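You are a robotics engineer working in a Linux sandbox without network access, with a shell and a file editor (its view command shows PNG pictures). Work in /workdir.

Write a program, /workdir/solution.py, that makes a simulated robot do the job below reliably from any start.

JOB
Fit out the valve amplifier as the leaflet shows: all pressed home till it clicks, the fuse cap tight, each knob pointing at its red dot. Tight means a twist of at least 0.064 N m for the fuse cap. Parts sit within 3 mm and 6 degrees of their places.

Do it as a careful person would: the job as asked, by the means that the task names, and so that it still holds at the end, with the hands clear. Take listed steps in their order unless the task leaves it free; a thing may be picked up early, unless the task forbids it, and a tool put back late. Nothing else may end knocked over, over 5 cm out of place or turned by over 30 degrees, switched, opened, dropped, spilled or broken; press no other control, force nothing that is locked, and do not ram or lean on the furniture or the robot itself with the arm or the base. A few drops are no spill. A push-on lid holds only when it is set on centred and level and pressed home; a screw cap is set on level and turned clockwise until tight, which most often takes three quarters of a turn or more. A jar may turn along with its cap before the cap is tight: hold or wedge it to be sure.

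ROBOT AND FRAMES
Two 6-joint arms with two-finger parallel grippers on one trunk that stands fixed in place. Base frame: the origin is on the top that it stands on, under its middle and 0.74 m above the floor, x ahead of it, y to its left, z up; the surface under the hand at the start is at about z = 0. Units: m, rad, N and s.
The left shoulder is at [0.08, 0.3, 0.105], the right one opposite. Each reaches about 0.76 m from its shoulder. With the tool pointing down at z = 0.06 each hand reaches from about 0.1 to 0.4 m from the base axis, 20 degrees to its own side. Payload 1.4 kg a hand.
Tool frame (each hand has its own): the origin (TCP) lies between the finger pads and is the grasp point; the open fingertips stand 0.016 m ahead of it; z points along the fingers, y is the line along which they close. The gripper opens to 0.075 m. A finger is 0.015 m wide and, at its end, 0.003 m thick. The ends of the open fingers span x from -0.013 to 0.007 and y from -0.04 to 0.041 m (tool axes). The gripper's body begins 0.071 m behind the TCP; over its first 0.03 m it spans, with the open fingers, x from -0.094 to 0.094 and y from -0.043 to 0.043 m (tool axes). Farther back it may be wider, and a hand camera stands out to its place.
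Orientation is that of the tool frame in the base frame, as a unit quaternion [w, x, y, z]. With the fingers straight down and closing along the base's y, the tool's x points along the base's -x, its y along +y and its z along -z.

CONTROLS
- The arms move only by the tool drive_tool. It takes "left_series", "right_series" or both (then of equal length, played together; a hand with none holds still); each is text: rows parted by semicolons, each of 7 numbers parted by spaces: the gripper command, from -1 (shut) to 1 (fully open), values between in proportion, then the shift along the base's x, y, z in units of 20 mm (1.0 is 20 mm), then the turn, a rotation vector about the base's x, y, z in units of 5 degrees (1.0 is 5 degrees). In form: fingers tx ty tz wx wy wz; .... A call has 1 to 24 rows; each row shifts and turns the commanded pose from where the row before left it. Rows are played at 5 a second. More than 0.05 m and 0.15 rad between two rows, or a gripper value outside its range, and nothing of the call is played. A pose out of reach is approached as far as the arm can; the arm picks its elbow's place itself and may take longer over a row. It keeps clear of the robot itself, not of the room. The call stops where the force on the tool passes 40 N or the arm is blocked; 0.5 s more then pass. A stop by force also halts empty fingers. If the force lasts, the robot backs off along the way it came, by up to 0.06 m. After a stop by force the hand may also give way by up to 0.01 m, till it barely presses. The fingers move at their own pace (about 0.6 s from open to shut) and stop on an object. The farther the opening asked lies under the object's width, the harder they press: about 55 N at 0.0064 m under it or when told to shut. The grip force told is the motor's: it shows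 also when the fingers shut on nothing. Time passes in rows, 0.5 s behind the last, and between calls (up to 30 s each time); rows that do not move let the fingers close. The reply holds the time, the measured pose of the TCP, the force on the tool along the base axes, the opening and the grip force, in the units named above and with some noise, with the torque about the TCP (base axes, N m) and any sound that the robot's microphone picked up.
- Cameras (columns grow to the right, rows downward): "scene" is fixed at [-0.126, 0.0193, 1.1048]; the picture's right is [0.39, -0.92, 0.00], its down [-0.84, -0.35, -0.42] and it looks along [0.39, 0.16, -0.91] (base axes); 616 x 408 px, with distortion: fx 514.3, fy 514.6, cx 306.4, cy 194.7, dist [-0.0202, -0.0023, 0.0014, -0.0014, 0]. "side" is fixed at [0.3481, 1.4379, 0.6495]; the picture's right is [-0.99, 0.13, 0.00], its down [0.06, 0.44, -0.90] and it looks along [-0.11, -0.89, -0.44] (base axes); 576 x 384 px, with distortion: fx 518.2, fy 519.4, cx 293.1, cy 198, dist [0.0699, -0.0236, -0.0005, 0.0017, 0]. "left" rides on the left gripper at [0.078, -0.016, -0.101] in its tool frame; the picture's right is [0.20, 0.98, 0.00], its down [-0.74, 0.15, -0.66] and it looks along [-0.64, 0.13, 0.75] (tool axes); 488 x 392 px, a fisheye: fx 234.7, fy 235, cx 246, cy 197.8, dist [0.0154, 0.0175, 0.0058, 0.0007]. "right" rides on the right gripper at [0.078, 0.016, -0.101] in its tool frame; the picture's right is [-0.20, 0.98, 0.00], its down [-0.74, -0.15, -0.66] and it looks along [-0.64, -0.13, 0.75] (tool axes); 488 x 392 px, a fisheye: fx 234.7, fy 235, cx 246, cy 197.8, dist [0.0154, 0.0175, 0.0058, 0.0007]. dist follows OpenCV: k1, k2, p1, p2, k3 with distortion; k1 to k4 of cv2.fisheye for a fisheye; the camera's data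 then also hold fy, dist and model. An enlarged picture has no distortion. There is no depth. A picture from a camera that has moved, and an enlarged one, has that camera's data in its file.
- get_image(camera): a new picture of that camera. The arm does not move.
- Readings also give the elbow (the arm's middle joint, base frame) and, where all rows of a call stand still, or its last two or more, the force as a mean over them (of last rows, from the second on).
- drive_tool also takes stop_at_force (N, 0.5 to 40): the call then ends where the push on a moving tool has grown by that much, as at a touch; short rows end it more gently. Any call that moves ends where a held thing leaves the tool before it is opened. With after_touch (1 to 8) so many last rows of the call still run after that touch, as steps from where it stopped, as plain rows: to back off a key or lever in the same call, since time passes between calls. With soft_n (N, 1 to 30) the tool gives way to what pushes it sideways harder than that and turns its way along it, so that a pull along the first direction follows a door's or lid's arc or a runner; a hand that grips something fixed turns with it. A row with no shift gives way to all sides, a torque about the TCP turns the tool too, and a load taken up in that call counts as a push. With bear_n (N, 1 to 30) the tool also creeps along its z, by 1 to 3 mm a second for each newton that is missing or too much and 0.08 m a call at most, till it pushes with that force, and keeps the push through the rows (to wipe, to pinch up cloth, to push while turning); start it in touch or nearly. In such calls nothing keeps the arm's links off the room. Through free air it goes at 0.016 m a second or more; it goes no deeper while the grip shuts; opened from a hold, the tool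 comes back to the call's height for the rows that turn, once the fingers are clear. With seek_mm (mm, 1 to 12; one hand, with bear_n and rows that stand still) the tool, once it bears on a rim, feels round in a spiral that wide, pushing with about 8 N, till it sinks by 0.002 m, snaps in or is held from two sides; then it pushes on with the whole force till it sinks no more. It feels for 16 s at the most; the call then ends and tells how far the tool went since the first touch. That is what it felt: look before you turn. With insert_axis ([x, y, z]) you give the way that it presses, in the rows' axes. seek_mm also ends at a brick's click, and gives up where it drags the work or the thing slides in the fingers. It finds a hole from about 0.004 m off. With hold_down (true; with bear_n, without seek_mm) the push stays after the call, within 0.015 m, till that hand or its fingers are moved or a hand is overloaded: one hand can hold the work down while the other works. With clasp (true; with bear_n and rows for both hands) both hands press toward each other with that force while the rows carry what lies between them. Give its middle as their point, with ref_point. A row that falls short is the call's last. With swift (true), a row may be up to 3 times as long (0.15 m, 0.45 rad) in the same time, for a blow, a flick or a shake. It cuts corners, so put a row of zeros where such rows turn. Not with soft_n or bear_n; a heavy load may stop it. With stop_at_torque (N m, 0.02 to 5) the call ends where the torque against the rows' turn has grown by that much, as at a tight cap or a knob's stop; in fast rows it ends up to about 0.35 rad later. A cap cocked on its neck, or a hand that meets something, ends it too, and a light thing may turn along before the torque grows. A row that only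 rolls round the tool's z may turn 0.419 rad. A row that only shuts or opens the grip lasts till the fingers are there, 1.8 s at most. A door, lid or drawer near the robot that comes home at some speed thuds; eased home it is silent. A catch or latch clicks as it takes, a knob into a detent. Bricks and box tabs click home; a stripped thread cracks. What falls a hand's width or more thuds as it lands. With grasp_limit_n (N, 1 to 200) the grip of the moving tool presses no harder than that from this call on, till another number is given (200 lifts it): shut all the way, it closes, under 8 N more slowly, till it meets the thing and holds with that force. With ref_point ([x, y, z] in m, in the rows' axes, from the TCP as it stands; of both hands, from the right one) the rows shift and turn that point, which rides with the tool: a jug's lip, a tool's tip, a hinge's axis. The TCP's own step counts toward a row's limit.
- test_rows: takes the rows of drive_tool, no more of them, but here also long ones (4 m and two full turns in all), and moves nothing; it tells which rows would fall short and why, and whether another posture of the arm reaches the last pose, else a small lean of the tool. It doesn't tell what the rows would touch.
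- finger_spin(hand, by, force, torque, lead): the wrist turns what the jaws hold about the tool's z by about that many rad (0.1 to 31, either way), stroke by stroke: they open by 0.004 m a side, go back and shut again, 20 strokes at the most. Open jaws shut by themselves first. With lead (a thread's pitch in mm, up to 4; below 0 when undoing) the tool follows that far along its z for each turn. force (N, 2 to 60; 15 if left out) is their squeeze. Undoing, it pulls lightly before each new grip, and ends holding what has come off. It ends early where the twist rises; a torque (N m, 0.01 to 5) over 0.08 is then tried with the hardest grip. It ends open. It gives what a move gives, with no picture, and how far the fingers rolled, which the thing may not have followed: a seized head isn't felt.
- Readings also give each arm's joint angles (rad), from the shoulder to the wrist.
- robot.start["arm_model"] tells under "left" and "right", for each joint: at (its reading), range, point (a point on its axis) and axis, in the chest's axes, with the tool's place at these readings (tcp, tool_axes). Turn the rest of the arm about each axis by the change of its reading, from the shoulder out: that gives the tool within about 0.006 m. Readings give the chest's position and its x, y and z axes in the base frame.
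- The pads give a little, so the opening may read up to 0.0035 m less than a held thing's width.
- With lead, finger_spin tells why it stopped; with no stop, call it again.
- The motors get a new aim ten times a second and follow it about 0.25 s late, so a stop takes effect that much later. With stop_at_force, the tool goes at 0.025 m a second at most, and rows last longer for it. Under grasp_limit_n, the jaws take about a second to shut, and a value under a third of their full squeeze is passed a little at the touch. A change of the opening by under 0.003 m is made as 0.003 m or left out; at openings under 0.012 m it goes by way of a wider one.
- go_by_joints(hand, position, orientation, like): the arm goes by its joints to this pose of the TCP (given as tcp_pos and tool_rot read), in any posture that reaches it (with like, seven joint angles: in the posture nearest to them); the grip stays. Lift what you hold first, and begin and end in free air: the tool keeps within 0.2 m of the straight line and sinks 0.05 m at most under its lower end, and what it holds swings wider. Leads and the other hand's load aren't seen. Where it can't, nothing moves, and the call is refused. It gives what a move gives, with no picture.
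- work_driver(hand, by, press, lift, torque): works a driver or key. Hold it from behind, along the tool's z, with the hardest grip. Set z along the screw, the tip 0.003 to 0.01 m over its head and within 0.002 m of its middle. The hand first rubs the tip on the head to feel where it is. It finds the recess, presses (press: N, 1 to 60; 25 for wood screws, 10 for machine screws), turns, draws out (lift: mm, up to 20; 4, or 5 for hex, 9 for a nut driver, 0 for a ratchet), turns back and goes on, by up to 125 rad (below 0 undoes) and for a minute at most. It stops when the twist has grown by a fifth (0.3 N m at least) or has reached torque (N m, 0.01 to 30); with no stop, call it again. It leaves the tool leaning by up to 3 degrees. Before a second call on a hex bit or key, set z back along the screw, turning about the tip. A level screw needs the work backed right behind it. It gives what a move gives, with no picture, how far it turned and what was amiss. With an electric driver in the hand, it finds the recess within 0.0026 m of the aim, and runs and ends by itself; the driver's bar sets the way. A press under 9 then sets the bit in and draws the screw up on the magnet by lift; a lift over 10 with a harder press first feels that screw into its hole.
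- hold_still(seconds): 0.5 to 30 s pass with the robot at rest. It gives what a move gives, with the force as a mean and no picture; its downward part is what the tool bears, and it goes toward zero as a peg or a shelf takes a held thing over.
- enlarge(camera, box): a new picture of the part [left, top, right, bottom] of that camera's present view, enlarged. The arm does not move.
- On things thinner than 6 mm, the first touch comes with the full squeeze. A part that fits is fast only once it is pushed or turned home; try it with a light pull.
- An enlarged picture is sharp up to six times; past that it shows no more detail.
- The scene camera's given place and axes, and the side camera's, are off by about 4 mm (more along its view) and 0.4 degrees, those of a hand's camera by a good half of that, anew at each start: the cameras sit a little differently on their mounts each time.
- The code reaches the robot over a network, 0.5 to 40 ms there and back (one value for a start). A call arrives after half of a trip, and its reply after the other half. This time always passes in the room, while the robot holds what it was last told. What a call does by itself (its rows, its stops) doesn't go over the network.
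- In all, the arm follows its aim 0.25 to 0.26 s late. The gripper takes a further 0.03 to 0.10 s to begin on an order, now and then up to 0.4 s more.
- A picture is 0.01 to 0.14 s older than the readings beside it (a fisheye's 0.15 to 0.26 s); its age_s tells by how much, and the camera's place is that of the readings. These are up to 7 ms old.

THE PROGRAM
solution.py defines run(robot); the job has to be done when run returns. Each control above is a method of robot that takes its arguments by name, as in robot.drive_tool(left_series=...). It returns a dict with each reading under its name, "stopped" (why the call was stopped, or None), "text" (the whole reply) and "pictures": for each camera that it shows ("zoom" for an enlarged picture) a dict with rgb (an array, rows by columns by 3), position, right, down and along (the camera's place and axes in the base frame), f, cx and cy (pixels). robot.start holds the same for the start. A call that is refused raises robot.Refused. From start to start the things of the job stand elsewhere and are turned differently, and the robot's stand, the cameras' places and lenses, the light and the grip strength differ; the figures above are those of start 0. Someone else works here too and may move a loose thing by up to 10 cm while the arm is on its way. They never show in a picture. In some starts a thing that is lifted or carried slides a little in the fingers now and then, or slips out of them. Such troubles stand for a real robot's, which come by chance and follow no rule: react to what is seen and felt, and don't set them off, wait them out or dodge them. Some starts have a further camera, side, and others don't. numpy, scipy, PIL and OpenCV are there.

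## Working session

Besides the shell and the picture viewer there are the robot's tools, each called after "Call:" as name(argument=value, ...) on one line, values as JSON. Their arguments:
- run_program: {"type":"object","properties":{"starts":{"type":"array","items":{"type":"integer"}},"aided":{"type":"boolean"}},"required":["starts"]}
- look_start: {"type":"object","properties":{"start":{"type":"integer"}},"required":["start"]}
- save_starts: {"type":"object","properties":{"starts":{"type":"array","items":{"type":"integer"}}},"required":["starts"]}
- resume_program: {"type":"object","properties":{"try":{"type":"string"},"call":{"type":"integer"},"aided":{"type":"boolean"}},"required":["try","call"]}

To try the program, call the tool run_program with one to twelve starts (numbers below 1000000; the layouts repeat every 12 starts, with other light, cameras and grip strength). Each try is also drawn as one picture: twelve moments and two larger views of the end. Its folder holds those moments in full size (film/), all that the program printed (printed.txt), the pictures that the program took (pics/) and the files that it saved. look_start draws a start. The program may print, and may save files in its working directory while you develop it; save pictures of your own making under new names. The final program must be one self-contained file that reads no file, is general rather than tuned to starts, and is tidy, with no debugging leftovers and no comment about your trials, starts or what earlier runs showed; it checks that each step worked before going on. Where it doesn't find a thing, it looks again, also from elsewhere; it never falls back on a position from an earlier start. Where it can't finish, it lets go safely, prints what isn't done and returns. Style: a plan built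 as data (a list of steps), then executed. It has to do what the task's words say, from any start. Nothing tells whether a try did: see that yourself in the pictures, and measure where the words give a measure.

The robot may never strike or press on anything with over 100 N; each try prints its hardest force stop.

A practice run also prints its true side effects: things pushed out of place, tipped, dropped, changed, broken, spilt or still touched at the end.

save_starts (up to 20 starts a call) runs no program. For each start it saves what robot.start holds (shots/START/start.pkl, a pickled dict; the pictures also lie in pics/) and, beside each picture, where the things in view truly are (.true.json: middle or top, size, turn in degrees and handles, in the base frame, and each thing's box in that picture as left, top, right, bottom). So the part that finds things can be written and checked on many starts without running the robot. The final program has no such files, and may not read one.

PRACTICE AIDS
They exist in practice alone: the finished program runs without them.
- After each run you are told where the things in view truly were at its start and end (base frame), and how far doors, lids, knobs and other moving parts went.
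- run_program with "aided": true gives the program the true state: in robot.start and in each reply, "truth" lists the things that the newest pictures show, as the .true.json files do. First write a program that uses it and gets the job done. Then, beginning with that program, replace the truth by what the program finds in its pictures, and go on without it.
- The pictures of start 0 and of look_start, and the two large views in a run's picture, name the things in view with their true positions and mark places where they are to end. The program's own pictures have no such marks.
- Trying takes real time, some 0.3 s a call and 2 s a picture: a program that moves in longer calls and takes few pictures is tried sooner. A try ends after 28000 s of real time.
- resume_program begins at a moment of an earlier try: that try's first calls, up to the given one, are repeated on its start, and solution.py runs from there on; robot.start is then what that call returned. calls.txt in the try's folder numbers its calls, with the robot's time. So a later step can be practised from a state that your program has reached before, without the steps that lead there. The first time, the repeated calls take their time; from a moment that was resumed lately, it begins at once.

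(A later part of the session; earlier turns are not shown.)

```bash
cd /workdir && cat src/d_models.py src/e_kinematics.py src/f_arm.py
```

```text
# ---------------------------------------------------------------- the kit and the hand, in mm

DECK = 56.9
TRAY = 20.0
OCTAL_SOCKETS = [(-56, 48), (0, 48), (56, 48)]
NOVAL_SOCKETS = [(-132, -35), (-82, -14)]
SHAFTS = [(-40, -52), (15, -52), (70, -52)]
FUSE_HOLDER = (100, -12)
LAMP = (135, -52)


def chassis_shape():
    s = Shape().prism(rectangle(-169.9, 169.9, -89.8, 89.8), -DECK, -2.4, step=6, foot=False)
    for x, y in OCTAL_SOCKETS:
        s.lathe(x, y, [(15.44, 0), (15.44, 11.05), (10.7, 11.05), (10.7, 0), (0, 0)], smooth=(3,))
    for x, y in NOVAL_SOCKETS:
        s.lathe(x, y, [(16.03, 0), (16.03, 1.7), (11.28, 1.7), (11.28, 11.34), (6.96, 11.34), (6.96, 2.4), (0, 2.4)],
                smooth=(0,))
    for x, y in SHAFTS:
        s.prism(polygon(x, y, 7.14, 6, np.pi / 6), 0, 2.64, step=2.4, foot=False)
        s.lathe(x, y, [(2.8, 2.64), (2.8, 13.7), (0, 13.7)]).ring(x, y + 19.5, 3.02, 0)
    s.lathe(*FUSE_HOLDER, [(10.42, 0), (10.42, 2.67), (6.14, 2.67), (6.14, 20.4), (3.57, 20.4), (3.57, 5)], smooth=(5,))
    s.prism(polygon(*LAMP, 10.15, 6, np.pi / 6), 0, 2.65, step=2.5, foot=False)
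    s.lathe(*LAMP, [(4.7, 2.65), (4.7, 11), (0, 11)])
    for x, y in itertools.product((-160, 160), (5, -80)):
        s.ring(x, y, 2.57, 0.65)
    for x in (-128, 128):
        s.prism(rectangle(x - 34.9, x + 34.9, 35.3, 68.6), 0, 57).box(x - 28, x + 28, 22, 84, 0, 53)
    return s


def tray_shape(half_width, holes):
    s = Shape().prism(rectangle(-half_width, half_width, -90, 90), -TRAY, 0, step=3)
    for x, y, r in holes:
        s.ring(x, y, r, 0)
    return s


def easel_shape():
    """The leaflet's sheet, with its dark view from above, leaning on its stand."""
    def on_sheet(outline):
        return [(x, -96 + 0.523 * up, 14 + 0.852 * up) for x, up in outline]

    sheet, face = on_sheet(rectangle(-210, 210, 0, 297)), np.array([0, -0.852, 0.523])
    s = Shape().hull(sheet + [(x, y, 0) for x in (-210, 210) for y in (-96, 97)])
    for outline, step in ((sheet, 14), (on_sheet(rectangle(36, 164, 11, 77.5)), 4)):
        for a, b in zip(outline, np.roll(outline, 1, 0)):
            s.line(a, b, face, face, step=step)
    return s


def valve_shape(base, glass, plate, mica, levels, getter):
    low, high = levels
    s = Shape().lathe(0, 0, base).lathe(0, 0, glass, smooth=range(9), solid=False)
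    s.lathe(0, 0, [(plate, low), (plate, high - 0.3)], smooth=(1,)).ring(0, 0, mica, low)
    return s.lathe(0, 0, [(mica, high - 0.3), (mica, high), (0, high)], smooth=(0,)).lathe(0, 0, getter)


def knob_shape():
    s = Shape().lathe(0, 0, [(13.54, 0), (13.54, 3.2), (11.3, 3.2), (11.1, 15.8), (9.86, 17.7), (0, 17.7)], smooth=(3,))
    return s.prism(rectangle(-1.12, 1.12, 0, 11.45), 4, 17.85, step=0.8, foot=False, solid=False)


def fuse_shape():
    s = Shape().lathe(0, 0, [(3.14, 0), (3.14, 6), (2.96, 6)])
    return s.lathe(0, 0, [(2.96, 6), (2.96, 26)], smooth=(0, 1)).lathe(0, 0, [(3.14, 26), (3.14, 32), (0, 32)])


# A kind of part, upright about its foot: its bulk, the TCP's height on it and its width there.
Kind = namedtuple("Kind", "name shape radius low high hold width")


def kind(name, shape, *sizes):
    return Kind(name, shape, *(np.array(sizes) * MM))


OUTPUT = kind("output valve", valve_shape(
    [(15.7, 0), (15.7, 17.9), (0, 17.9)], [(14.94, 17.9), (14.94, 64.3), (10.7, 72.7), (0, 75.5)],
    7.28, 9.78, (26.85, 56.7), [(13.38, 63.05), (11, 72.15), (0, 72.15)]), 15.7, -10, 75.5, 42, 30)
RECTIFIER = kind("rectifier valve", valve_shape(
    [(15.8, 0), (15.8, 17.8), (0, 17.8)], [(14.64, 17.8), (18.65, 47.7), (13.2, 61.2), (13.2, 71.8), (9.3, 79.5), (0, 82)],
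    7.3, 9.79, (26.96, 56.6), [(11.63, 71.16), (8.5, 78.05), (0, 78.05)]), 18.7, -10, 82, 76.5, 27)
PREAMP = kind("preamp valve", valve_shape(
    [(10.1, 0), (10.1, 2.65), (0, 2.65)], [(10.34, 2), (10.34, 39.5), (6, 45.5), (1.3, 50.3)],
    5.05, 6.76, (10.97, 31.3), [(9.3, 38.07), (5.37, 44), (0, 44)]), 10.4, -7, 50.3, 27, 20.7)
SHIELD = kind("valve shield", Shape().lathe(0, 0, [(13.77, 0), (13.77, 62), (12.53, 64.2), (5.76, 64.2)], smooth=(1,)),
              13.8, 0, 64.2, 38, 27.5)
FUSE = kind("fuse", fuse_shape(), 3.2, 0, 32, 36, 6.3)
CAP = kind("fuse cap", Shape().lathe(0, 0, [(10.1, 0), (10.1, 22.85), (8.82, 25.08), (0, 25.08)], smooth=(1,)),
           10.2, 0, 25.1, 25, 20)
LENS = kind("pilot lens", Shape().lathe(0, 0, [(8.68, 0), (8.68, 10.2), (6.45, 15.5), (0, 17)], smooth=(1, 2)),
            8.7, 0, 17, 18.5, 17.4)
KNOB = kind("knob", knob_shape(), 13.6, 0, 17.9, 21.5, 22.4)

# A thing that rests on the table: rest leads from its place there to its shape, and a search
# takes it for found at a likeness of clear.
Body = namedtuple("Body", "name shape rest clear")
TABLE = Body("table", Shape().box(-2000, 2000, -2000, 2000, -100, 0).post(0, 0, 45, 0, 900)
             .post(60, 300, 55, 0, 150).post(60, -300, 55, 0, 150), frame(), None)
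CHASSIS = Body("chassis", chassis_shape(), shift(0, 0, DECK * MM), 0.22)
BLOCK = Body("valve block", tray_shape(65, [(-35, -60, 11.14), (-35, 60, 11.14), (35, 0, 11.14)]),
             shift(0, 0, TRAY * MM), 0.18)
BOARD = Body("parts board", tray_shape(85, [(0, 0, 4.25)]), shift(0, 0, TRAY * MM), 0.26)
LEAFLET = Body("leaflet", easel_shape(), frame(), 0.4)
STANDS = (CHASSIS, BOARD, BLOCK)
STOCK = ([(OUTPUT, BLOCK, -35, y, 0) for y in (-60, 60)] + [(RECTIFIER, BLOCK, 35, 0, 0)]
         + [(PREAMP, BLOCK, 35, y, 0) for y in (-65, 65)] + [(SHIELD, BOARD, x, 62, 0) for x in (-58, 58)]
         + [(FUSE, BOARD, 0, 0, -12), (CAP, BOARD, 58, 0, 0), (LENS, BOARD, -58, 0, 0)]
         + [(KNOB, BOARD, x, -62, 0) for x in (-58, 0, 58)])

FINGER = np.array([(16, -6, 5, 3.0), (12, -7.7, 5.8, 3.6), (-15.7, -29, 5.9, 8.4), (-33, -43, 7, 17),
                   (-50, -92, 8, 24), (-70, -92, 8, 24)])


def bulk(part_kind):
    return Shape().post(0, 0, part_kind.radius / MM, part_kind.low / MM, part_kind.high / MM)


def lying(part_kind):
    """The pose of a part that lies along x, with its middle over the origin."""
    return frame(turn(1, 90 * DEG), (-(part_kind.low + part_kind.high) / 2, 0, part_kind.radius))


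def hand_shape(width):
    """The fingers' outline as the hand's camera sees it, and their solids."""
    s = Shape().box(-94, 8, -43, 43, -101, -62)
    for side in (-1, 1):
        def at(x, thick, z):
            return x, side * (width / MM / 2 + thick), z
        front, inner = (1, 0, 0), (0, -side, 0)
        s.line(at(-7.73, 0, 12), at(-39.51, 0, -30), inner, inner, step=2)
        s.line(at(-6, 0, 13.67), at(0, 0, 14.69), inner, inner, step=0.6)
        s.line(at(5.76, 3.77, 10), at(5.86, 8.4, -15.74), front, front, step=1)
        s.line(at(4.55, 0.4, 16.62), at(4.55, 2.4, 16.62), front, front, step=0.25)
    return s


def hand_solid(width):
    s = Shape().box(-94, 8, -43, 43, -101, -62)
    for side, pair in itertools.product((-1, 1), zip(FINGER, FINGER[1:])):
        s.hull([(x, side * (width / MM / 2 + t), z) for z, back, front, thick in pair
                for x in (back, front) for t in (0, thick)])
    return s


def hand_balls(width):
    """Balls (x, y, z, r; m) that line the hand."""
    balls = [(x, y, z, 6) for x in np.linspace(-88, 2, 7) for y in np.linspace(-37, 37, 6) for z in (-68, -95)]
    balls += [(85, y, -110, 19) for y in (-17, 17)] + [(35, 0, -115, 14), (-44, 0, -125, 32), (-44, 0, -170, 36)]
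    for z in (16, 11, 5, -2, -9, -16, -24, -33, -42, -50, -60):
        back, front, thick = (np.interp(-z, -FINGER[:, 0], FINGER[:, k]) for k in (1, 2, 3))
        balls += [(x, side * (width / MM / 2 + t), z, 0) for side in (-1, 1) for t in (0, thick)
                  for x in np.linspace(back, front, 3 + int((front - back) / 14))]
    return np.array(balls) * MM


def skin(part_kind, pose):
    """Points all round a part."""
    r, levels = part_kind.radius, np.linspace(part_kind.low, part_kind.high, 7)
    return apply(pose, [(r * np.cos(a), r * np.sin(a), z) for a in np.arange(8) * np.pi / 4 for z in levels])


def camera_mount(side):
    k = 1 if side == "left" else -1
    axes = np.c_[(0.2031 * k, 0.9792, 0), (-0.7381, 0.153 * k, -0.657), (-0.6433, 0.1335 * k, 0.7539)]
    return frame(Rotation.from_matrix(axes).as_matrix(), (0.078, -0.0165 * k, -0.1007))


# ---------------------------------------------------------------- the arm's geometry and its reading errors

LINKS = [((0, 0, 0), 2), ((0.02, 0, 0), 1), ((0, 0, 0.264), 1), ((-0.06, 0, 0.245), 1), ((0, 0, 0.074), 0), ((0, 0, 0), 2)]
TCP = np.array([0.044, 0, 0.1664])
LOWEST = np.array([-2.58, -1.536, 0.3, -1.536, -1.536, -2.059])
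HIGHEST = np.array([2.58, 2.059, 3.054, 1.536, 1.536, 2.059])
STIFFNESS = np.array([80.0, 80.0, 80.0, 10.0, 10.0, 10.0])


def chain(base, q):
    """The frames of the six joints and of the tool, for one posture or a stack of them."""
    frames = [frame(p=base)]
    for k, (step, axis) in enumerate(LINKS):
        frames.append(frames[-1] @ frame(turn(axis, q[..., k]), step))
    return frames[1:] + [frames[-1] @ frame(p=TCP)]


def solve(base, T):
    """The joint angles for a tool pose or a stack of them; not a number where it is out of reach."""
    R = T[..., :3, :3]
    x, y, z = np.moveaxis(T[..., :3, 3] - R @ TCP - base, -1, 0)
    pan = np.arctan2(y, x)
    L = turn(2, -pan) @ R
    pitch = np.arctan2(L[..., 0, 2], L[..., 2, 2]) % (2 * np.pi)
    r, z = np.hypot(x, y) - 0.02 - 0.074 * np.sin(pitch), z - 0.074 * np.cos(pitch)
    upper, fore = 0.264, np.hypot(0.06, 0.245)
    cosine = (r * r + z * z - upper ** 2 - fore ** 2) / (2 * upper * fore)
    bend = np.arccos(np.where(abs(cosine) <= 1, cosine, np.nan))
    shoulder = np.arctan2(r, z) - np.arctan2(fore * np.sin(bend), upper + fore * np.cos(bend))
    elbow = bend + np.arctan2(0.06, 0.245)
    return np.stack([pan, shoulder, elbow, pitch - shoulder - elbow, -np.arcsin(L[..., 1, 2].clip(-1, 1)),
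                     np.arctan2(L[..., 1, 0], L[..., 1, 1])], -1)


def slack(q):
    """How far (rad) a posture is from the nearest joint limit."""
    return np.nan_to_num(np.minimum(q - LOWEST, HIGHEST - q).min(-1), nan=-1.0)


def self_gap(base, q):
    """About how far the hand is from where the controller keeps it off the arm's foot and upper arm and the mast."""
    frames = chain((0, 0, base[2]), q)
    corners = [(-55, 36, -41, 0), (-55, -36, -41, 0), (-10, 36, -41, 0), (-10, -36, -41, 0), (89, 0, -103, -11),
               (0, 24, 16, -14), (0, -24, 16, -14)]
    corners = np.array(corners) * MM
    points = corners[:, :3] @ frames[-1][..., :3, :3].swapaxes(-1, -2) + frames[-1][..., None, :3, 3]
    shoulder, upper = frames[1][..., None, :3, 3], frames[1][..., None, :3, 2]
    gaps = [norm(points - points.clip((0, 0, 0), (0, 0, 0.088))) - 0.093,
            norm(points - points.clip((-0.035, -0.103, 0), (0.029, 0.103, 0.043))) - 0.03,
            norm(np.cross(points - shoulder, upper)) - 0.051,
            norm(points[..., :2] + base[:2]) - 0.057]
    return (np.min(gaps, 0) - corners[:, 3]).min(-1)


def pointing(yaw, lean):
    """The tool's axes with the fingers down and the camera looking along yaw, the fingers leaning that way."""
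    return turn(2, yaw) @ turn(1, np.pi - lean)


def levers(q, point):
    """Each joint's torque under a unit force that pulls a point of the tool downward."""
    frames = chain((0, 0, 0), q)
    point = frames[-1][..., :3, :] @ (*point, 1)
    return -np.stack([np.cross(F[..., :3, axis], point - F[..., :3, 3])[..., 2]
                      for F, (_, axis) in zip(frames, LINKS)], -1)


def pushing(q, force):
    """What to ask of the soft joints for the tool to push down with a force while they stay at q."""
    return q + force * levers(q, (0, 0, 0)) / STIFFNESS


def sag(q, flex):
    """How far each joint gives under the arm's weight, which acts about at the hand."""
    return flex * levers(q, (-0.03, 0, -0.1))


def true_tool(base, q, error):
    """The tool's true pose. The error holds the joints' offsets and flex, the stand's shift and a local rest."""
    offsets, flex, stand, rest = error.reshape(4, 6)
    return frame(p=base) @ nudge(stand) @ chain((0, 0, 0), q + offsets + sag(q, flex))[-1] @ nudge(rest)


def read_posture(base, T, error):
    """The joint readings at which the tool truly has the pose T."""
    offsets, flex, stand, rest = error.reshape(4, 6)
    q = solve((0, 0, 0), inv(frame(p=base) @ nudge(stand)) @ T @ inv(nudge(rest))) - offsets
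    return q - sag(q - sag(q, flex), flex)


class Belief:
    """A Kalman filter over named groups of numbers: each arm's errors and each thing's place."""

    def __init__(self):
        self.mean, self.spread, self.index = np.zeros(0), np.zeros((0, 0)), {}

    def __getitem__(self, name):
        return self.mean[self.index[name]]

    def set(self, name, mean, sizes):
        if name not in self.index:
            self.index[name] = len(self.mean) + np.arange(len(mean))
            self.mean, self.spread = np.pad(self.mean, (0, len(mean))), np.pad(self.spread, (0, len(mean)))
        self.fade(self.index[name], 0.0, sizes)
        self.mean[self.index[name]] = mean

    def fade(self, index, keep, sizes):
        self.mean[index] *= keep
        self.spread[index] *= keep
        self.spread[:, index] *= keep
        self.loosen(index, np.sqrt(1 - keep ** 2) * np.asarray(sizes))

    def loosen(self, index, sizes):
        self.spread[index, index] += np.square(sizes)

    def expect(self, model, names):
        """The pose that a model of these groups predicts, its slope by all numbers, and its spread."""
        values = [self[name] for name in names]
        pose, slope = model(*values), np.zeros((6, len(self.mean)))
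        for k, name in enumerate(names):
            for step, column in zip(1e-6 * np.eye(len(values[k])), self.index[name]):
                slope[:, column] = twist(inv(pose) @ model(*values[:k], values[k] + step, *values[k + 1:])) / 1e-6
        return pose, slope, slope @ self.spread @ slope.T + 1e-10 * np.eye(6)

    def correct(self, model, names, pose, spread):
        """Takes in a pose and its spread, both found with the expected ones as their prior."""
        _, slope, before = self.expect(model, names)
        gain = self.spread @ slope.T @ np.linalg.inv(before)
        for _ in range(3):
            self.mean += gain @ twist(inv(model(*[self[name] for name in names])) @ pose)
        self.spread -= gain @ (before - spread) @ gain.T


# ---------------------------------------------------------------- driving an arm

OPEN = 0.075
RAISED = (0, 1.45, 1.45)
REST_SIZES = np.r_[[1.2 * MM] * 3, [0.5 * DEG] * 3]
ERROR_MEAN = np.r_[np.zeros(6), 0, 0.017, 0.023, 0.008, 0, 0, 0.005, 0, 0.001, 0, -0.9 * DEG, 0, np.zeros(6)]
ERROR_SIZES = np.r_[np.array([0.4, 0.7, 1.3, 1.6, 2.0, 2.0]) * DEG, 0, 0.008, 0.01, 0.01, 0.01, 0,
                    [20 * MM] * 3, [0.5 * DEG] * 3, REST_SIZES]


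def step_between(A, B):
    return np.r_[B[:3, 3] - A[:3, 3], rotvec(B[:3, :3] @ A[:3, :3].T)]


class Arm:
    """One arm. Postures are in joint readings; tool poses are true ones, as far as the belief knows them."""

    def __init__(self, robot, side, belief):
        self.robot, self.side, self.belief = robot, side, belief
        self.sign = 1 if side == "left" else -1
        self.base = np.array([0.06, 0.3 * self.sign, 0.105])
        self.parked = np.array([2.2 * self.sign, -0.05, 1.25, 1.45, 0, 0])
        self.camera, self.mount = Camera(robot, side), camera_mount(side)
        self.mount_spread = spread_of((2.3, 2.3, 4.5), (0.25, 0.25, 0.25))
        self.opening, self.q, self.aimed, self.clicked, self.shunned = OPEN, None, None, False, []
        belief.set(side, ERROR_MEAN, ERROR_SIZES)
        self.read(robot.start)
        self.trust_start()

    def trust_start(self):
        """At the start the TCP's place is read well, though its axes are not."""
        def place(error):
            return frame(p=true_tool(self.base, self.q, error)[:3, 3])
        expected, _, before = self.belief.expect(place, [self.side])
        gain = before @ np.linalg.inv(before + (3 * MM) ** 2 * np.eye(6))
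        step = gain @ twist(inv(expected) @ frame(p=self.reading[:3, 3]))
        self.belief.correct(place, [self.side], expected @ nudge(step), before - gain @ before)

    def read(self, reply):
        w, x, y, z = reply[self.side + "_tool_rot"]
        self.reading = frame(Rotation.from_quat([x, y, z, w]).as_matrix(), reply[self.side + "_tcp_pos"])
        self.width = reply[self.side + "_gripper_width"]
        self.torque = reply[self.side + "_ft_torque"][2]
        for sound in re.findall(r"snap|pop", " ".join(re.findall(r"heard:.*", reply.get("text", "")))):
            self.clicked = sound == "snap"
        before, self.q = self.q, solve(self.base, self.reading)
        if before is not None:
            keep = np.exp(-0.03 - norm(self.q - before) / 0.8)
            self.belief.fade(self.belief.index[self.side][-6:], keep, REST_SIZES)
        return reply

    @property
    def tool(self):
        return self.tool_at(self.q)

    @property
    def eye(self):
        return self.tool @ self.mount

    def tool_at(self, q):
        return true_tool(self.base, q, self.belief[self.side])

    def posture_for(self, tool):
        return read_posture(self.base, tool, self.belief[self.side])

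    def series(self, steps):
        """The rows for steps of (shift, rotation vector) in the base's axes."""
        grip = np.clip(2 * self.opening / OPEN - 1, -1, 1)
        rows = [" ".join(f"{v:.4f}" for v in (grip, *step[:3] / 0.02, *step[3:] / (5 * DEG))) for step in steps]
        return {self.side + "_series": ";".join(rows)}

    def drive(self, steps, **options):
        for k in range(0, len(steps), 24):
            reply = self.read(self.robot.drive_tool(**self.series(steps[k:k + 24]), **options))
            if reply["stopped"]:
                self.aimed = None
                raise Failure(f"the {self.side} arm was stopped: {reply['stopped']}")

    def allows(self, q):
        """Whether the controller lets the hand go to a posture, and a little nearer to the robot's body."""
        if self_gap(self.base, q) > 0.045:
            return True
        high = np.r_[q[0], RAISED, 0, 0]
        poses = list(chain(self.base, np.r_[np.linspace(self.q, high, 10), np.linspace(high, q, 10)[1:]])[-1])
        nearest = min(self.base[:2], np.zeros(2), key=lambda foot: norm(foot - poses[-1][:2, 3]))
        poses.append(shift(*0.007 * unit(nearest - poses[-1][:2, 3]), 0) @ poses[-1])
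        reply = self.robot.test_rows(**self.series([step_between(A, B) for A, B in zip(poses, poses[1:])]))
        return f"{len(poses) - 1} (" not in reply["text"]

    def wait(self, rows=1, **options):
        self.drive(np.zeros((rows, 6)), **options)

    def set_opening(self, opening, **options):
        self.opening = opening
        self.wait(2, **options)

    def follow(self, readings):
        self.aimed = None
        self.drive([step_between(A, B) for A, B in zip([self.reading, *readings], readings)])

    def glide(self, *postures):
        """Goes through the postures, straight in the joints."""
        readings = []
        for a, b in zip([self.q, *postures], postures):
            for count in itertools.count(1):
                poses = chain(self.base, np.linspace(a, b, count + 1))[-1]
                turned = norm(rotvec(poses[1:, :3, :3] @ poses[:-1, :3, :3].transpose(0, 2, 1)))
                if turned.max() < 0.12 and norm(np.diff(poses[:, :3, 3], axis=0)).max() < 0.03:
                    break
            readings += list(poses[1:])
        self.follow(readings)

    def slide(self, tool, pace=0.012):
        """Goes straight to a tool pose."""
        q = self.posture_for(tool)
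        if slack(q) < -0.05:
            raise Failure("a pose is out of reach")
        goal = chain(self.base, q)[-1]
        way, turned = goal[:3, 3] - self.reading[:3, 3], rotvec(goal[:3, :3] @ self.reading[:3, :3].T)
        count = int(max(norm(way) / pace, norm(turned) / 0.08)) + 1
        self.follow([frame(rotmat(turned * k) @ self.reading[:3, :3], self.reading[:3, 3] + way * k)
                     for k in np.arange(1, count + 1) / count])

    def rise(self, height, pace=0.012):
        """Goes straight up by height, or as far as the arm reaches."""
        for share in (1.0, 0.8, 0.6, 0.4, 0.2):
            if slack(self.posture_for(above(self.tool, share * height))) > -0.02:
                return self.slide(above(self.tool, share * height), pace)

    def reach(self, tool, near=0.6 * MM, tries=4):
        """Goes to a tool pose and makes up for the joints' friction. Gives how far off it ends."""
        for _ in range(tries):
            self.slide(tool)
            miss = twist(inv(self.tool) @ tool)
            if norm(miss[:3]) < near and norm(miss[3:]) < near / 0.05:
                break
        return norm(miss[:3])

    def lean(self, tools, force, trim=np.zeros(3)):
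        """Goes through tool poses while pushing straight down: each soft joint is set off as far as it will give."""
        q = self.posture_for(np.array(tools))
        if slack(q).min() < -0.1:
            raise Failure("a pose is out of reach")
        goals = chain(self.base, pushing(q, force))[-1]
        first = step_between(self.reading if self.aimed is None else self.aimed, goals[0]) + np.r_[trim, 0, 0, 0]
        count = int(max(norm(first[:3]) / 0.005, norm(first[3:]) / 0.08)) + 1
        steps = [first / count] * count + [step_between(A, B) for A, B in zip(goals, goals[1:])]
        self.drive(steps + [np.zeros(6)] * 2)
        self.aimed = goals[-1]

    def relax(self):
        """Takes all load off what the hand holds or touches."""
        for _ in range(2):
            self.lean([self.tool], 0)

    def mean_torque(self, count):
        """The torque on the tool about the vertical, as a mean of several readings."""
        readings = []
        for _ in range(count):
            self.wait()
            readings.append(self.torque)
        return np.mean(readings)

    def find_mount(self):
        """Refines where the camera sits on the hand from how it sees the empty fingers."""
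        shape, prior = hand_shape(self.width), inv(self.mount)
        wide = self.camera.wide()
        close = self.camera.close_up(wide, apply(prior, shape.creases[:, 0]))
        carry = carry_spread(self.mount)
        fit = fit_shape([close, wide], shape, prior, carry @ self.mount_spread @ carry.T)
        if fit.share > 0.4:
            self.mount, carry = inv(fit.pose), carry_spread(fit.pose)
            self.mount_spread = carry @ fit.spread @ carry.T + spread_of((0.2, 0.2, 0.2), (0, 0, 0))
```

```bash
cd /workdir && cat src/g_bench.py; sed -n 1,260p src/h_job.py
```

```text
# ---------------------------------------------------------------- what stands on the table

class Part:
    """A part of the kit. Its pose is given on its parent: a body, an arm's tool, or (when lost) the base."""

    def __init__(self, part_kind, parent, pose):
        self.kind, self.parent, self.pose = part_kind, parent, pose
        self.fitted, self.times_taken = False, 0


class Bench:
    """What is known of the things on the table."""

    def __init__(self, belief):
        self.belief, self.bodies = belief, []
        self.parts = [Part(part_kind, body, shift(*np.array(place) * MM)) for part_kind, body, *place in STOCK]
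        self.add(TABLE, np.zeros(3), np.zeros(3))

    def add(self, body, place, sizes):
        self.bodies = [other for other in self.bodies if other is not body] + [body]
        self.belief.set(body.name, place, sizes)

    def move(self, part, parent, pose):
        if part.parent in self.bodies and part.parent not in STANDS:
            self.bodies.remove(part.parent)
        part.parent, part.pose = parent, pose

    def single_out(self, part, place, rest, sizes):
        """Makes a part a body of its own, whose place is learnt by itself."""
        self.move(part, Body(f"{part.kind.name} {self.parts.index(part)}", Shape(), rest, None), frame())
        self.add(part.parent, place, sizes)

    def pose(self, body):
        if isinstance(body, Arm):
            return body.tool
        return frame() if body is None else flat(*self.belief[body.name]) @ body.rest

    def pose_of(self, thing):
        return self.pose(thing.parent) @ thing.pose

    def parts_on(self, parent, but=()):
        return [part for part in self.parts if part.parent is parent and part not in but]

    def dressed(self, body, but=()):
        """A body with its loose parts; the fitted ones and those left out only hide what is behind them."""
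        shape = Shape().add(body.shape, frame())
        for part in self.parts_on(body):
            shape.add(bulk(part.kind) if part.fitted or part in but else part.kind.shape, part.pose)
        return shape

    def landmarks(self, body):
        points = self.dressed(body).creases[:, 0]
        return apply(self.pose(body), points[::max(len(points) // 150, 1)])

    def solids(self, but=()):
        """The bodies with the bulk of their parts, as (shape, pose)."""
        found = []
        for body in self.bodies:
            shape = Shape().add(body.shape, frame())
            for part in self.parts_on(body, but):
                shape.add(bulk(part.kind), part.pose)
            if body not in but and (len(shape.tubes) or shape.hulls):
                found.append((shape, self.pose(body)))
        return found

    def obstacles(self, arm, but=()):
        return self.solids(but) + [(Shape().post(60, -300 * arm.sign, 65, 0, 450), frame())]

    def covers(self, eye, arm=None, but=()):
        """What may hide things from a camera, as (shape, pose in the camera's frame, margin)."""
        found = [(shape, inv(eye) @ pose, 1.5 * MM) for shape, pose in self.solids([TABLE, *but])]
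        if arm:
            found.append((hand_solid(arm.width), inv(arm.mount), MM))
            found += [(bulk(part.kind), inv(arm.mount) @ part.pose, MM) for part in self.parts_on(arm, but)]
        return found

    def sight(self, arm, body, pictures, but=(), start=None, enough=0.33):
        """Finds a body with its parts in a hand's pictures, and learns from it where body and hand are."""
        def model(error, place):
            return inv(true_tool(arm.base, arm.q, error) @ arm.mount) @ flat(*place) @ body.rest

        names = [arm.side, body.name]
        prior, _, spread = self.belief.expect(model, names)
        fit = fit_shape(pictures, self.dressed(body, but), prior, spread, self.covers(arm.eye, arm, [body]), start)
        seen = fit.share > enough and fit.count > (100 if body in STANDS else 20)
        if seen:
            self.belief.correct(model, names, fit.pose, fit.spread)
        return seen

    def gauge(self, arm, part, pictures):
        """Whether a part may be at the place where it is thought to be, and by what motion it is off."""
        prior, covers = inv(arm.eye) @ self.pose_of(part), self.covers(arm.eye, arm, [part])
        fit = fit_shape(pictures[::-1], part.kind.shape, prior, spread_of((1.2, 1.2, 1.2), (1.5, 1.5, 4)), covers)
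        hidden = visible_edges(pictures[-1], part.kind.shape, fit.pose, covers).share < 0.4
        return hidden or fit.share > 0.27, twist(inv(prior) @ fit.pose)

    def lose(self, part):
        self.move(part, None, self.pose_of(part))

    def take_bearings(self, arm, picture):
        """Learns where the hand is from whichever large body it sees best."""
        views = [(outlook(arm, arm.tool[None], self.landmarks(body))[0] - norm(self.pose(body)[:3, 3] - arm.tool[:3, 3]),
                  body) for body in STANDS if body in self.bodies]
        for view, body in sorted(views, key=lambda pair: -pair[0]):
            if view > 0.15 and self.sight(arm, body, [picture]):
                break


# ---------------------------------------------------------------- choosing poses and ways

def clearances(arm, postures, balls, solids):
    """For each posture and each solid, the least distance from the hand and forearm to it."""
    if len(postures) > 100:
        return np.concatenate([clearances(arm, some, balls, solids) for some in np.array_split(postures, 2)])
    frames = chain(arm.base, postures)
    tools = arm.tool_at(postures)
    points = np.einsum("nij,pj->npi", tools[:, :3, :3], balls[:, :3]) + tools[:, None, :3, 3]
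    elbow, wrist, knuckle = (F[:, :3, 3] for F in frames[2:5])
    links = np.stack([knuckle, wrist, (2 * wrist + elbow) / 3, (wrist + 2 * elbow) / 3], 1)
    points, radii = np.concatenate([points, links], 1), np.r_[balls[:, 3], [0.055] * 4]
    return np.concatenate([(shape.gaps(apply(inv(pose), points.reshape(-1, 3))).reshape(-1, *points.shape[:2])
                            - radii).min(2) for shape, pose in solids]).T


def crowding(gaps, wanted):
    return (np.maximum(1 - gaps / wanted, 0) ** 2).sum(-1)


HIGH_POSTURES = [(-0.2, 1.35, 1.45), (-0.7, 1.7, 1.45), (-0.5, 1.0, 1.45)]


def route(arm, goal, balls, solids):
    """Postures that lead to goal: as short a way as keeps well off everything."""
    def raised(q, high, share):
        return np.r_[q[0], q[1:4] + share * (np.array(high) - q[1:4]), q[4:]]

    ways = [[goal]]
    for high, share in itertools.product(HIGH_POSTURES, (0.35, 0.7, 1.0)):
        ways.append([raised(arm.q, high, share), raised(goal, high, share), goal])
    best, least = None, np.inf
    for way in ways:
        legs = list(zip([arm.q, *way], way))
        length = sum(abs(b - a).max() for a, b in legs)
        if length < least:
            path = np.concatenate([np.linspace(a, b, int(abs(b - a).max() / 0.05) + 2) for a, b in legs])
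            gaps = clearances(arm, path, balls, solids)
            cost = length + 3 * crowding(gaps, 0.03).sum()
            if cost < least and (gaps > np.minimum(3 * MM, gaps[[0, -1]].min(0) - MM)).all():
                best, least = way, cost
    if best is None:
        raise Failure("no free way")
    return best


def outlook(arm, tools, points):
    """How well the camera sees these points beside the fingers, from 0 to about 1, for each tool pose."""
    local = np.einsum("nji,npj->npi", tools[:, :3, :3], points - tools[:, None, :3, 3])
    rays = unit(local - arm.mount[:3, 3])
    across, down, ahead = np.moveaxis(rays @ arm.mount[:3, :3], -1, 0)
    tips = arm.mount[:3, 3] + rays * (0.11 / np.maximum(rays[..., 2:], 0.05))
    free = (tips[..., 0] > 0.008) | ((abs(tips[..., 1]) > 0.04) & (tips[..., 0] > -0.05))
    return np.sqrt((free & (abs(across) < 0.75) & (abs(down) < 0.66) & (ahead > 0)).mean(1))


def rate(arm, tools, lifts, opening, solids, landmarks=None, force=0.0):
    """A cost for working at each tool pose and these heights above it; infinite where it can't be done."""
    postures = np.stack([arm.posture_for(above(tools, lift)) for lift in lifts], 1)
    cost, good = np.full(len(tools), np.inf), np.flatnonzero(slack(postures).min(1) > 0.03)
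    if len(good):
        postures = postures[good]
        asked = np.concatenate([postures, pushing(postures[:, :1], force)], 1)
        room, inner = slack(asked).min(1), self_gap(arm.base, asked).min(1)
        gaps = clearances(arm, postures.reshape(-1, 6), hand_balls(opening), solids)
        gaps = gaps.reshape(len(good), len(lifts), -1).min(1)
        cost[good] = (4 * crowding(gaps, 0.016) + 3 * crowding(room[:, None], 0.2) + 10 * crowding(inner[:, None], 0.03)
                      + 0.1 * postures[:, 0, 5] ** 2 + 0.3 * np.maximum(postures[:, 0, 1] - 0.5, 0)
                      + sum(4 * np.exp(-(norm(postures[:, 0] - q) / 0.4) ** 2) for q in arm.shunned)
                      + np.where((gaps.min(1) < MM) | (room < 0) | (inner < 0), np.inf, 0))
        if landmarks is not None:
            cost[good] += 1.5 * (1 - outlook(arm, tools[good], landmarks))
    return cost


# ---------------------------------------------------------------- finding things

View = namedtuple("View", "camera picture eye arm")
Find = namedtuple("Find", "likeness view close pose rest")
LOOSE = spread_of((5, 5, 7), (2, 2, 3))
BENCH_AREA = np.array([(0.05, -0.75), (0.5, 0.75)])


def around(point, reach):
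    return np.array([point[:2] - reach, point[:2] + reach])


def overlap(a, b):
    return np.array([np.maximum(a[0], b[0]), np.minimum(a[1], b[1])])


class Scout:
    """The robot as it moves its arms about and looks for things."""

    def __init__(self, robot):
        self.robot, self.belief = robot, Belief()
        self.arms = [Arm(robot, side, self.belief) for side in ("left", "right")]
        self.bench, self.doubts = Bench(self.belief), [BOARD, BLOCK]

    def travel(self, arm, goal):
        held = [np.pad(skin(part.kind, part.pose), ((0, 0), (0, 1))) for part in self.bench.parts_on(arm)]
        balls = np.concatenate([hand_balls(max(arm.opening, arm.width)), *held])
        for _ in range(3):
            arm.glide(*route(arm, goal, balls, self.bench.obstacles(arm)))
            if abs(arm.q - goal).max() < 0.12:
                return
        raise Failure(f"the {arm.side} arm does not get there")

    def park(self, but=None):
        for arm in self.arms:
            if arm is not but and abs(arm.q - arm.parked).max() > 0.15:
                self.travel(arm, arm.parked)

    def vantage(self, spot):
        """Takes a hand to where it looks down on a spot from well above, and gives that arm."""
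        options, R = [(np.inf, None, None)], pointing(YAWS[:, None], np.arange(-45, 31, 15) * DEG).reshape(-1, 3, 3)
        ring = spot + 0.08 * turn(2, YAWS)[:, 0]
        for arm, far, across, down in itertools.product(self.arms, (0.27, 0.34), (-0.4, 0, 0.4), (-0.5, -0.25)):
            sight = unit(arm.mount[:3, :3] @ (across, down, 1))
            tools = frame(R, spot - R @ (arm.mount[:3, 3] + sight * far))
            steep = -tools[:, 2, :3] @ sight
            cost = rate(arm, tools, [0], OPEN, self.bench.obstacles(arm), ring) + 3 * norm(spot - arm.base)
            cost += np.where((tools[:, 2, 3] > 0.14) & (steep > 0.7), abs(across) - 5 * far - 2 * down - 3 * steep, np.inf)
            options.append((cost.min(), arm, arm.posture_for(tools[np.argmin(cost)])))
        cost, arm, posture = min(options, key=lambda option: option[0])
        if np.isfinite(cost):
            self.park(but=arm)
            if not self.bench.parts_on(arm):
                arm.opening = OPEN
            self.travel(arm, posture)
            arm.wait()
            return arm

    def fixed_views(self, area):
        self.park()
        for name in ("scene", "side"):
            if name in self.robot.start["pictures"]:
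                camera = Camera(self.robot, name)
                picture = camera.wide()
                yield View(camera, picture, picture.pose, None), area

    def hand_views(self, area):
        """Views from above that cover an area, from its middle outward."""
        middle, counts = area.mean(0), np.maximum(np.round((area[1] - area[0]) / 0.32 - 0.5), 0)
        spots = middle + 0.16 * np.array(list(itertools.product(*[np.arange(-n, n + 1) for n in counts])))
        spots = np.unique(np.minimum(spots, (0.34, np.inf)), axis=0)
        for spot in spots[np.argsort(norm(spots - middle))]:
            arm = self.vantage(np.r_[spot, 0])
            if arm:
                picture = arm.camera.wide()
                self.bench.take_bearings(arm, picture)
                yield View(arm.camera, picture, arm.eye, arm), overlap(area, around(spot, 0.3))

    def search(self, view, shape, options, but):
        """The best likeness of a shape in a view. The options are (rest, area, yaws, whether a pose is possible)."""
        back, covers = inv(view.eye), self.bench.covers(view.eye, view.arm, but)
        large = np.ptp(shape.creases[:, 0], axis=0).max() > 0.15
        hints = [(score, flat(*place), rest, possible) for rest, area, yaws, possible in options for score, *place
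                 in scan(view.picture, view.eye, shape, rest, area, yaws, 2.5 if large else 1.6)]
        tried = []
        for _, place, rest, possible in sorted(hints, key=lambda hint: -hint[0]):
            pose = place @ rest
            if len(tried) < 30 and possible(pose) and all(
                    norm(pose[:3, 3] - other[:3, 3]) > 0.008 or norm(pose[:3, :3] - other[:3, :3]).max() > 0.25
                    for other in (done @ its_rest for _, done, its_rest in tried)):
                fit = settle([view.picture], shape, back @ pose, back @ pose, LOOSE, covers, (2.5, 1.6, 1.0, 0.8))
                tried.append((likeness(view.picture, shape, fit.pose, covers), place, rest))
        tried.sort(key=lambda hint: -hint[0])
        best, looked = Find(0.0, view, None, None, None), []
        for clear, place, rest in tried:
            if len(looked) < 3 and clear > 0.7 * tried[0][0] and all(norm(place[:3, 3] - p) > 0.02 for p in looked):
                looked.append(place[:3, 3])
                close = view.camera.close_up(view.picture, apply(back @ place @ rest, 1.2 * shape.creases[:, 0]), 370)
                for quarter in range(4):
                    pose = fit_shape([close], shape, back @ place @ flat(0, 0, quarter * np.pi / 2) @ rest, LOOSE, covers).pose
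                    best = max(best, Find(likeness(close, shape, pose, covers), view, close, pose, rest), key=lambda f: f[0])
        return best

    def learn(self, body, find):
        """Takes a found body's place into the belief."""
        view = find.view
        place = place_of(view.eye @ find.pose @ inv(body.rest))
        if view.arm and body is not LEAFLET:
            self.bench.add(body, place, (0.03, 0.03, 8 * DEG))
            self.bench.sight(view.arm, body, [view.picture, find.close], start=find.pose)
        else:
            far = norm(find.pose[:3, 3])
            doubt = (0.003 + 0.006 * far) * far / view.eye[2, 3]
            self.bench.add(body, place, (doubt, doubt, 1.5 * DEG))

    def free(self, points, but):
        return all(shape.gaps(apply(inv(pose), points)).min() > 0 for shape, pose in self.bench.solids(but))

    def locate(self, body, area):
        """Looks for a large body with the fixed cameras, then with the hands'. Tells whether it was found."""
        def possible(pose):
            return self.free(apply(pose, [(x, y, -0.005) for x in (-0.05, 0, 0.05) for y in (-0.06, 0, 0.06)]), but)

        but = [body, TABLE] + [other for other in self.bench.bodies if other.clear is None]
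        for view, part_of_area in itertools.chain(self.fixed_views(area), self.hand_views(area)):
            find = self.search(view, self.bench.dressed(body), [(body.rest, part_of_area, YAWS, possible)], but)
            if find.likeness > body.clear:
                self.learn(body, find)
                return True
        return False

    def look_over(self, body):
        """Looks at a stand from above. Finds it anew if it has been moved, and notes which parts are gone from it."""
        for enough in (0.33, 0.25):
            spot = self.bench.pose(body)[:3, 3]
            arm = self.vantage(spot)
            wide = arm and arm.camera.wide()
            if arm and self.bench.sight(arm, body, [wide], enough=enough):
                break
            if not self.locate(body, around(spot, 0.16)):
                raise Failure(f"the {body.name} is nowhere to be seen")
        else:
            raise Failure(f"the {body.name} can't be seen from above")
        for part in self.bench.parts_on(body):
            if not part.fitted:
                close = arm.camera.close_up(wide, skin(part.kind, inv(arm.eye) @ self.bench.pose_of(part)))
                if not self.bench.gauge(arm, part, [close])[0]:
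                    self.bench.lose(part)

    def rests(self, part_kind, area):
        """Where and how a loose part may stand or lie within an area, as options for a search."""
        def borne(level):
            def possible(pose):
                points = apply(pose, np.outer(np.array([0.15, 0.5, 0.85]) * part_kind.high, UP))
                return self.free(points, []) and not self.free(np.r_[points[1, :2], level - 0.002][None], [])
            return possible

        options = []
        for body in (TABLE, *STANDS):
            level, region = body.rest[2, 3], area
            if body is not TABLE:
                points = apply(self.bench.pose(body), body.shape.creases[:, 0])[:, :2]
                region = overlap(area, (points.min(0), points.max(0)))
            options.append((above(lying(part_kind), level), region, YAWS, borne(level)))
            if part_kind.low == 0 or body is BLOCK:
                options.append((shift(0, 0, level), region, YAWS[:1], borne(level)))
        return options

    def hunt(self, part):
        """Looks for a lost part from several sides, first near where it was, then farther off."""
        for reach in (0.2, 0.36):
            for view, area in self.hand_views(around(part.pose[:3, 3], reach)):
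                find = self.search(view, part.kind.shape, self.rests(part.kind, area), [])
                if find.likeness > (0.18 if part.kind.low else 0.25):
                    if part.kind is KNOB and tilt_of(find.rest) < 0.1:
                        find = find._replace(pose=find.pose @ flat(0, 0, pointer_turn(find.close, find.pose)))
                    self.bench.single_out(part, np.zeros(3), find.rest, np.ones(3))
                    return self.learn(part.parent, find)
        raise Failure(f"the {part.kind.name} is nowhere to be seen")

    def survey(self):
        """Lifts the arms out of the way, gauges the hands' cameras and finds what stands on the table."""
        for arm in self.arms:
            arm.glide(np.r_[arm.q[0], RAISED, 0, 0])
            for opening in (0.045, OPEN):
                arm.set_opening(opening)
                arm.wait()
                arm.find_mount()
            arm.glide(arm.parked)
        for body in STANDS:
            if not self.locate(body, BENCH_AREA):
                raise Failure(f"the {body.name} is nowhere to be seen")
        self.locate(LEAFLET, np.array([(0.4, -0.75), (0.7, 0.75)]))


# ---------------------------------------------------------------- handling parts

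# Where a part is to go. It first meets something at the height entry above there, and has to find
# its way in at the height catch, unless it is within lead of the axis. It may take about this force.
Place = namedtuple("Place", "parent pose entry catch lead force cost", defaults=(0.0, 0.0, 0.0, 0.0, 0.0))
Way = namedtuple("Way", "cost arm part grasp place setting")
PLAY = 0.014
APPROACH = 0.06
LIGHT = 2.0
HARDEST_GRIP = 200
IN_HAND = spread_of((1.2, 0.3, 1.2), (0.4, 2, 0.4))
SLID = spread_of((5, 0.3, 5), (0.4, 8, 0.4))


def stands(pose):
    return tilt_of(pose) < 30 * DEG


def from_above(grasp):
    return tilt_of(grasp) > 142 * DEG


def grasps(part_kind, upright):
    """The tool's poses on a part that are worth trying, each of them to be turned about its axis."""
    if upright:
        return frame(pointing(0, np.arange(-30, 31, 10) * DEG), (0, 0, part_kind.hold))
    R = pointing(0, np.r_[-120:-40:5, 45:125:5] * DEG)
    heights = (min(0.9 * part_kind.high, part_kind.hold + 0.006), 0.33 * part_kind.high)
    return np.concatenate([frame(R, (0, 0, z)) for z in heights]) @ shift(0, 0, min(part_kind.radius - 0.0197, 0))


def opening_for(part_kind, upright):
    return (part_kind.width if upright else 2 * part_kind.radius) + PLAY


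def clear_top(part_kind, pose):
    """How far the hand must rise from its hold for the fingertips to stand well above the part."""
    return 0.028 + (part_kind.high - part_kind.hold if stands(pose) else part_kind.radius)


def centred(pose):
    """A held part's pose, moved into the plane midway between the fingers."""
    return frame(swing(pose[:3, 2], unit(pose[:3, 2] * (1, 0, 1))) @ pose[:3, :3], pose[:3, 3] * (1, 0, 1))


class Handler(Scout):
    """The robot as it picks parts up and sets them down."""

    def best_way(self, parts, places):
        """The best arm, part, grasp, place and setting-down there; None if there is none."""
        bench, best = self.bench, Way(np.inf, *[None] * 5)
        for arm, part in itertools.product(self.arms, parts):
            if part.parent in self.arms and part.parent is not arm:
                continue
            pose, solids = bench.pose_of(part), bench.obstacles(arm, [part])
            holds = inv(part.pose)[None] if part.parent is arm else grasps(part.kind, stands(pose))
            opening = opening_for(part.kind, from_above(holds[0]))
            holds = frame(turn(2, YAWS))[:, None] @ holds
            if part.parent is arm:
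                taking = np.where(YAWS == 0, 0, np.inf)[:, None]
            else:
                top = clear_top(part.kind, pose)
                taking = rate(arm, pose @ holds.reshape(-1, 4, 4), (0, top / 2, top), opening, solids,
                              bench.landmarks(part.parent)).reshape(holds.shape[:2])
                taking += 3 * np.arccos(-(pose @ holds)[..., 2, 2].clip(-1, 1)) ** 2
```

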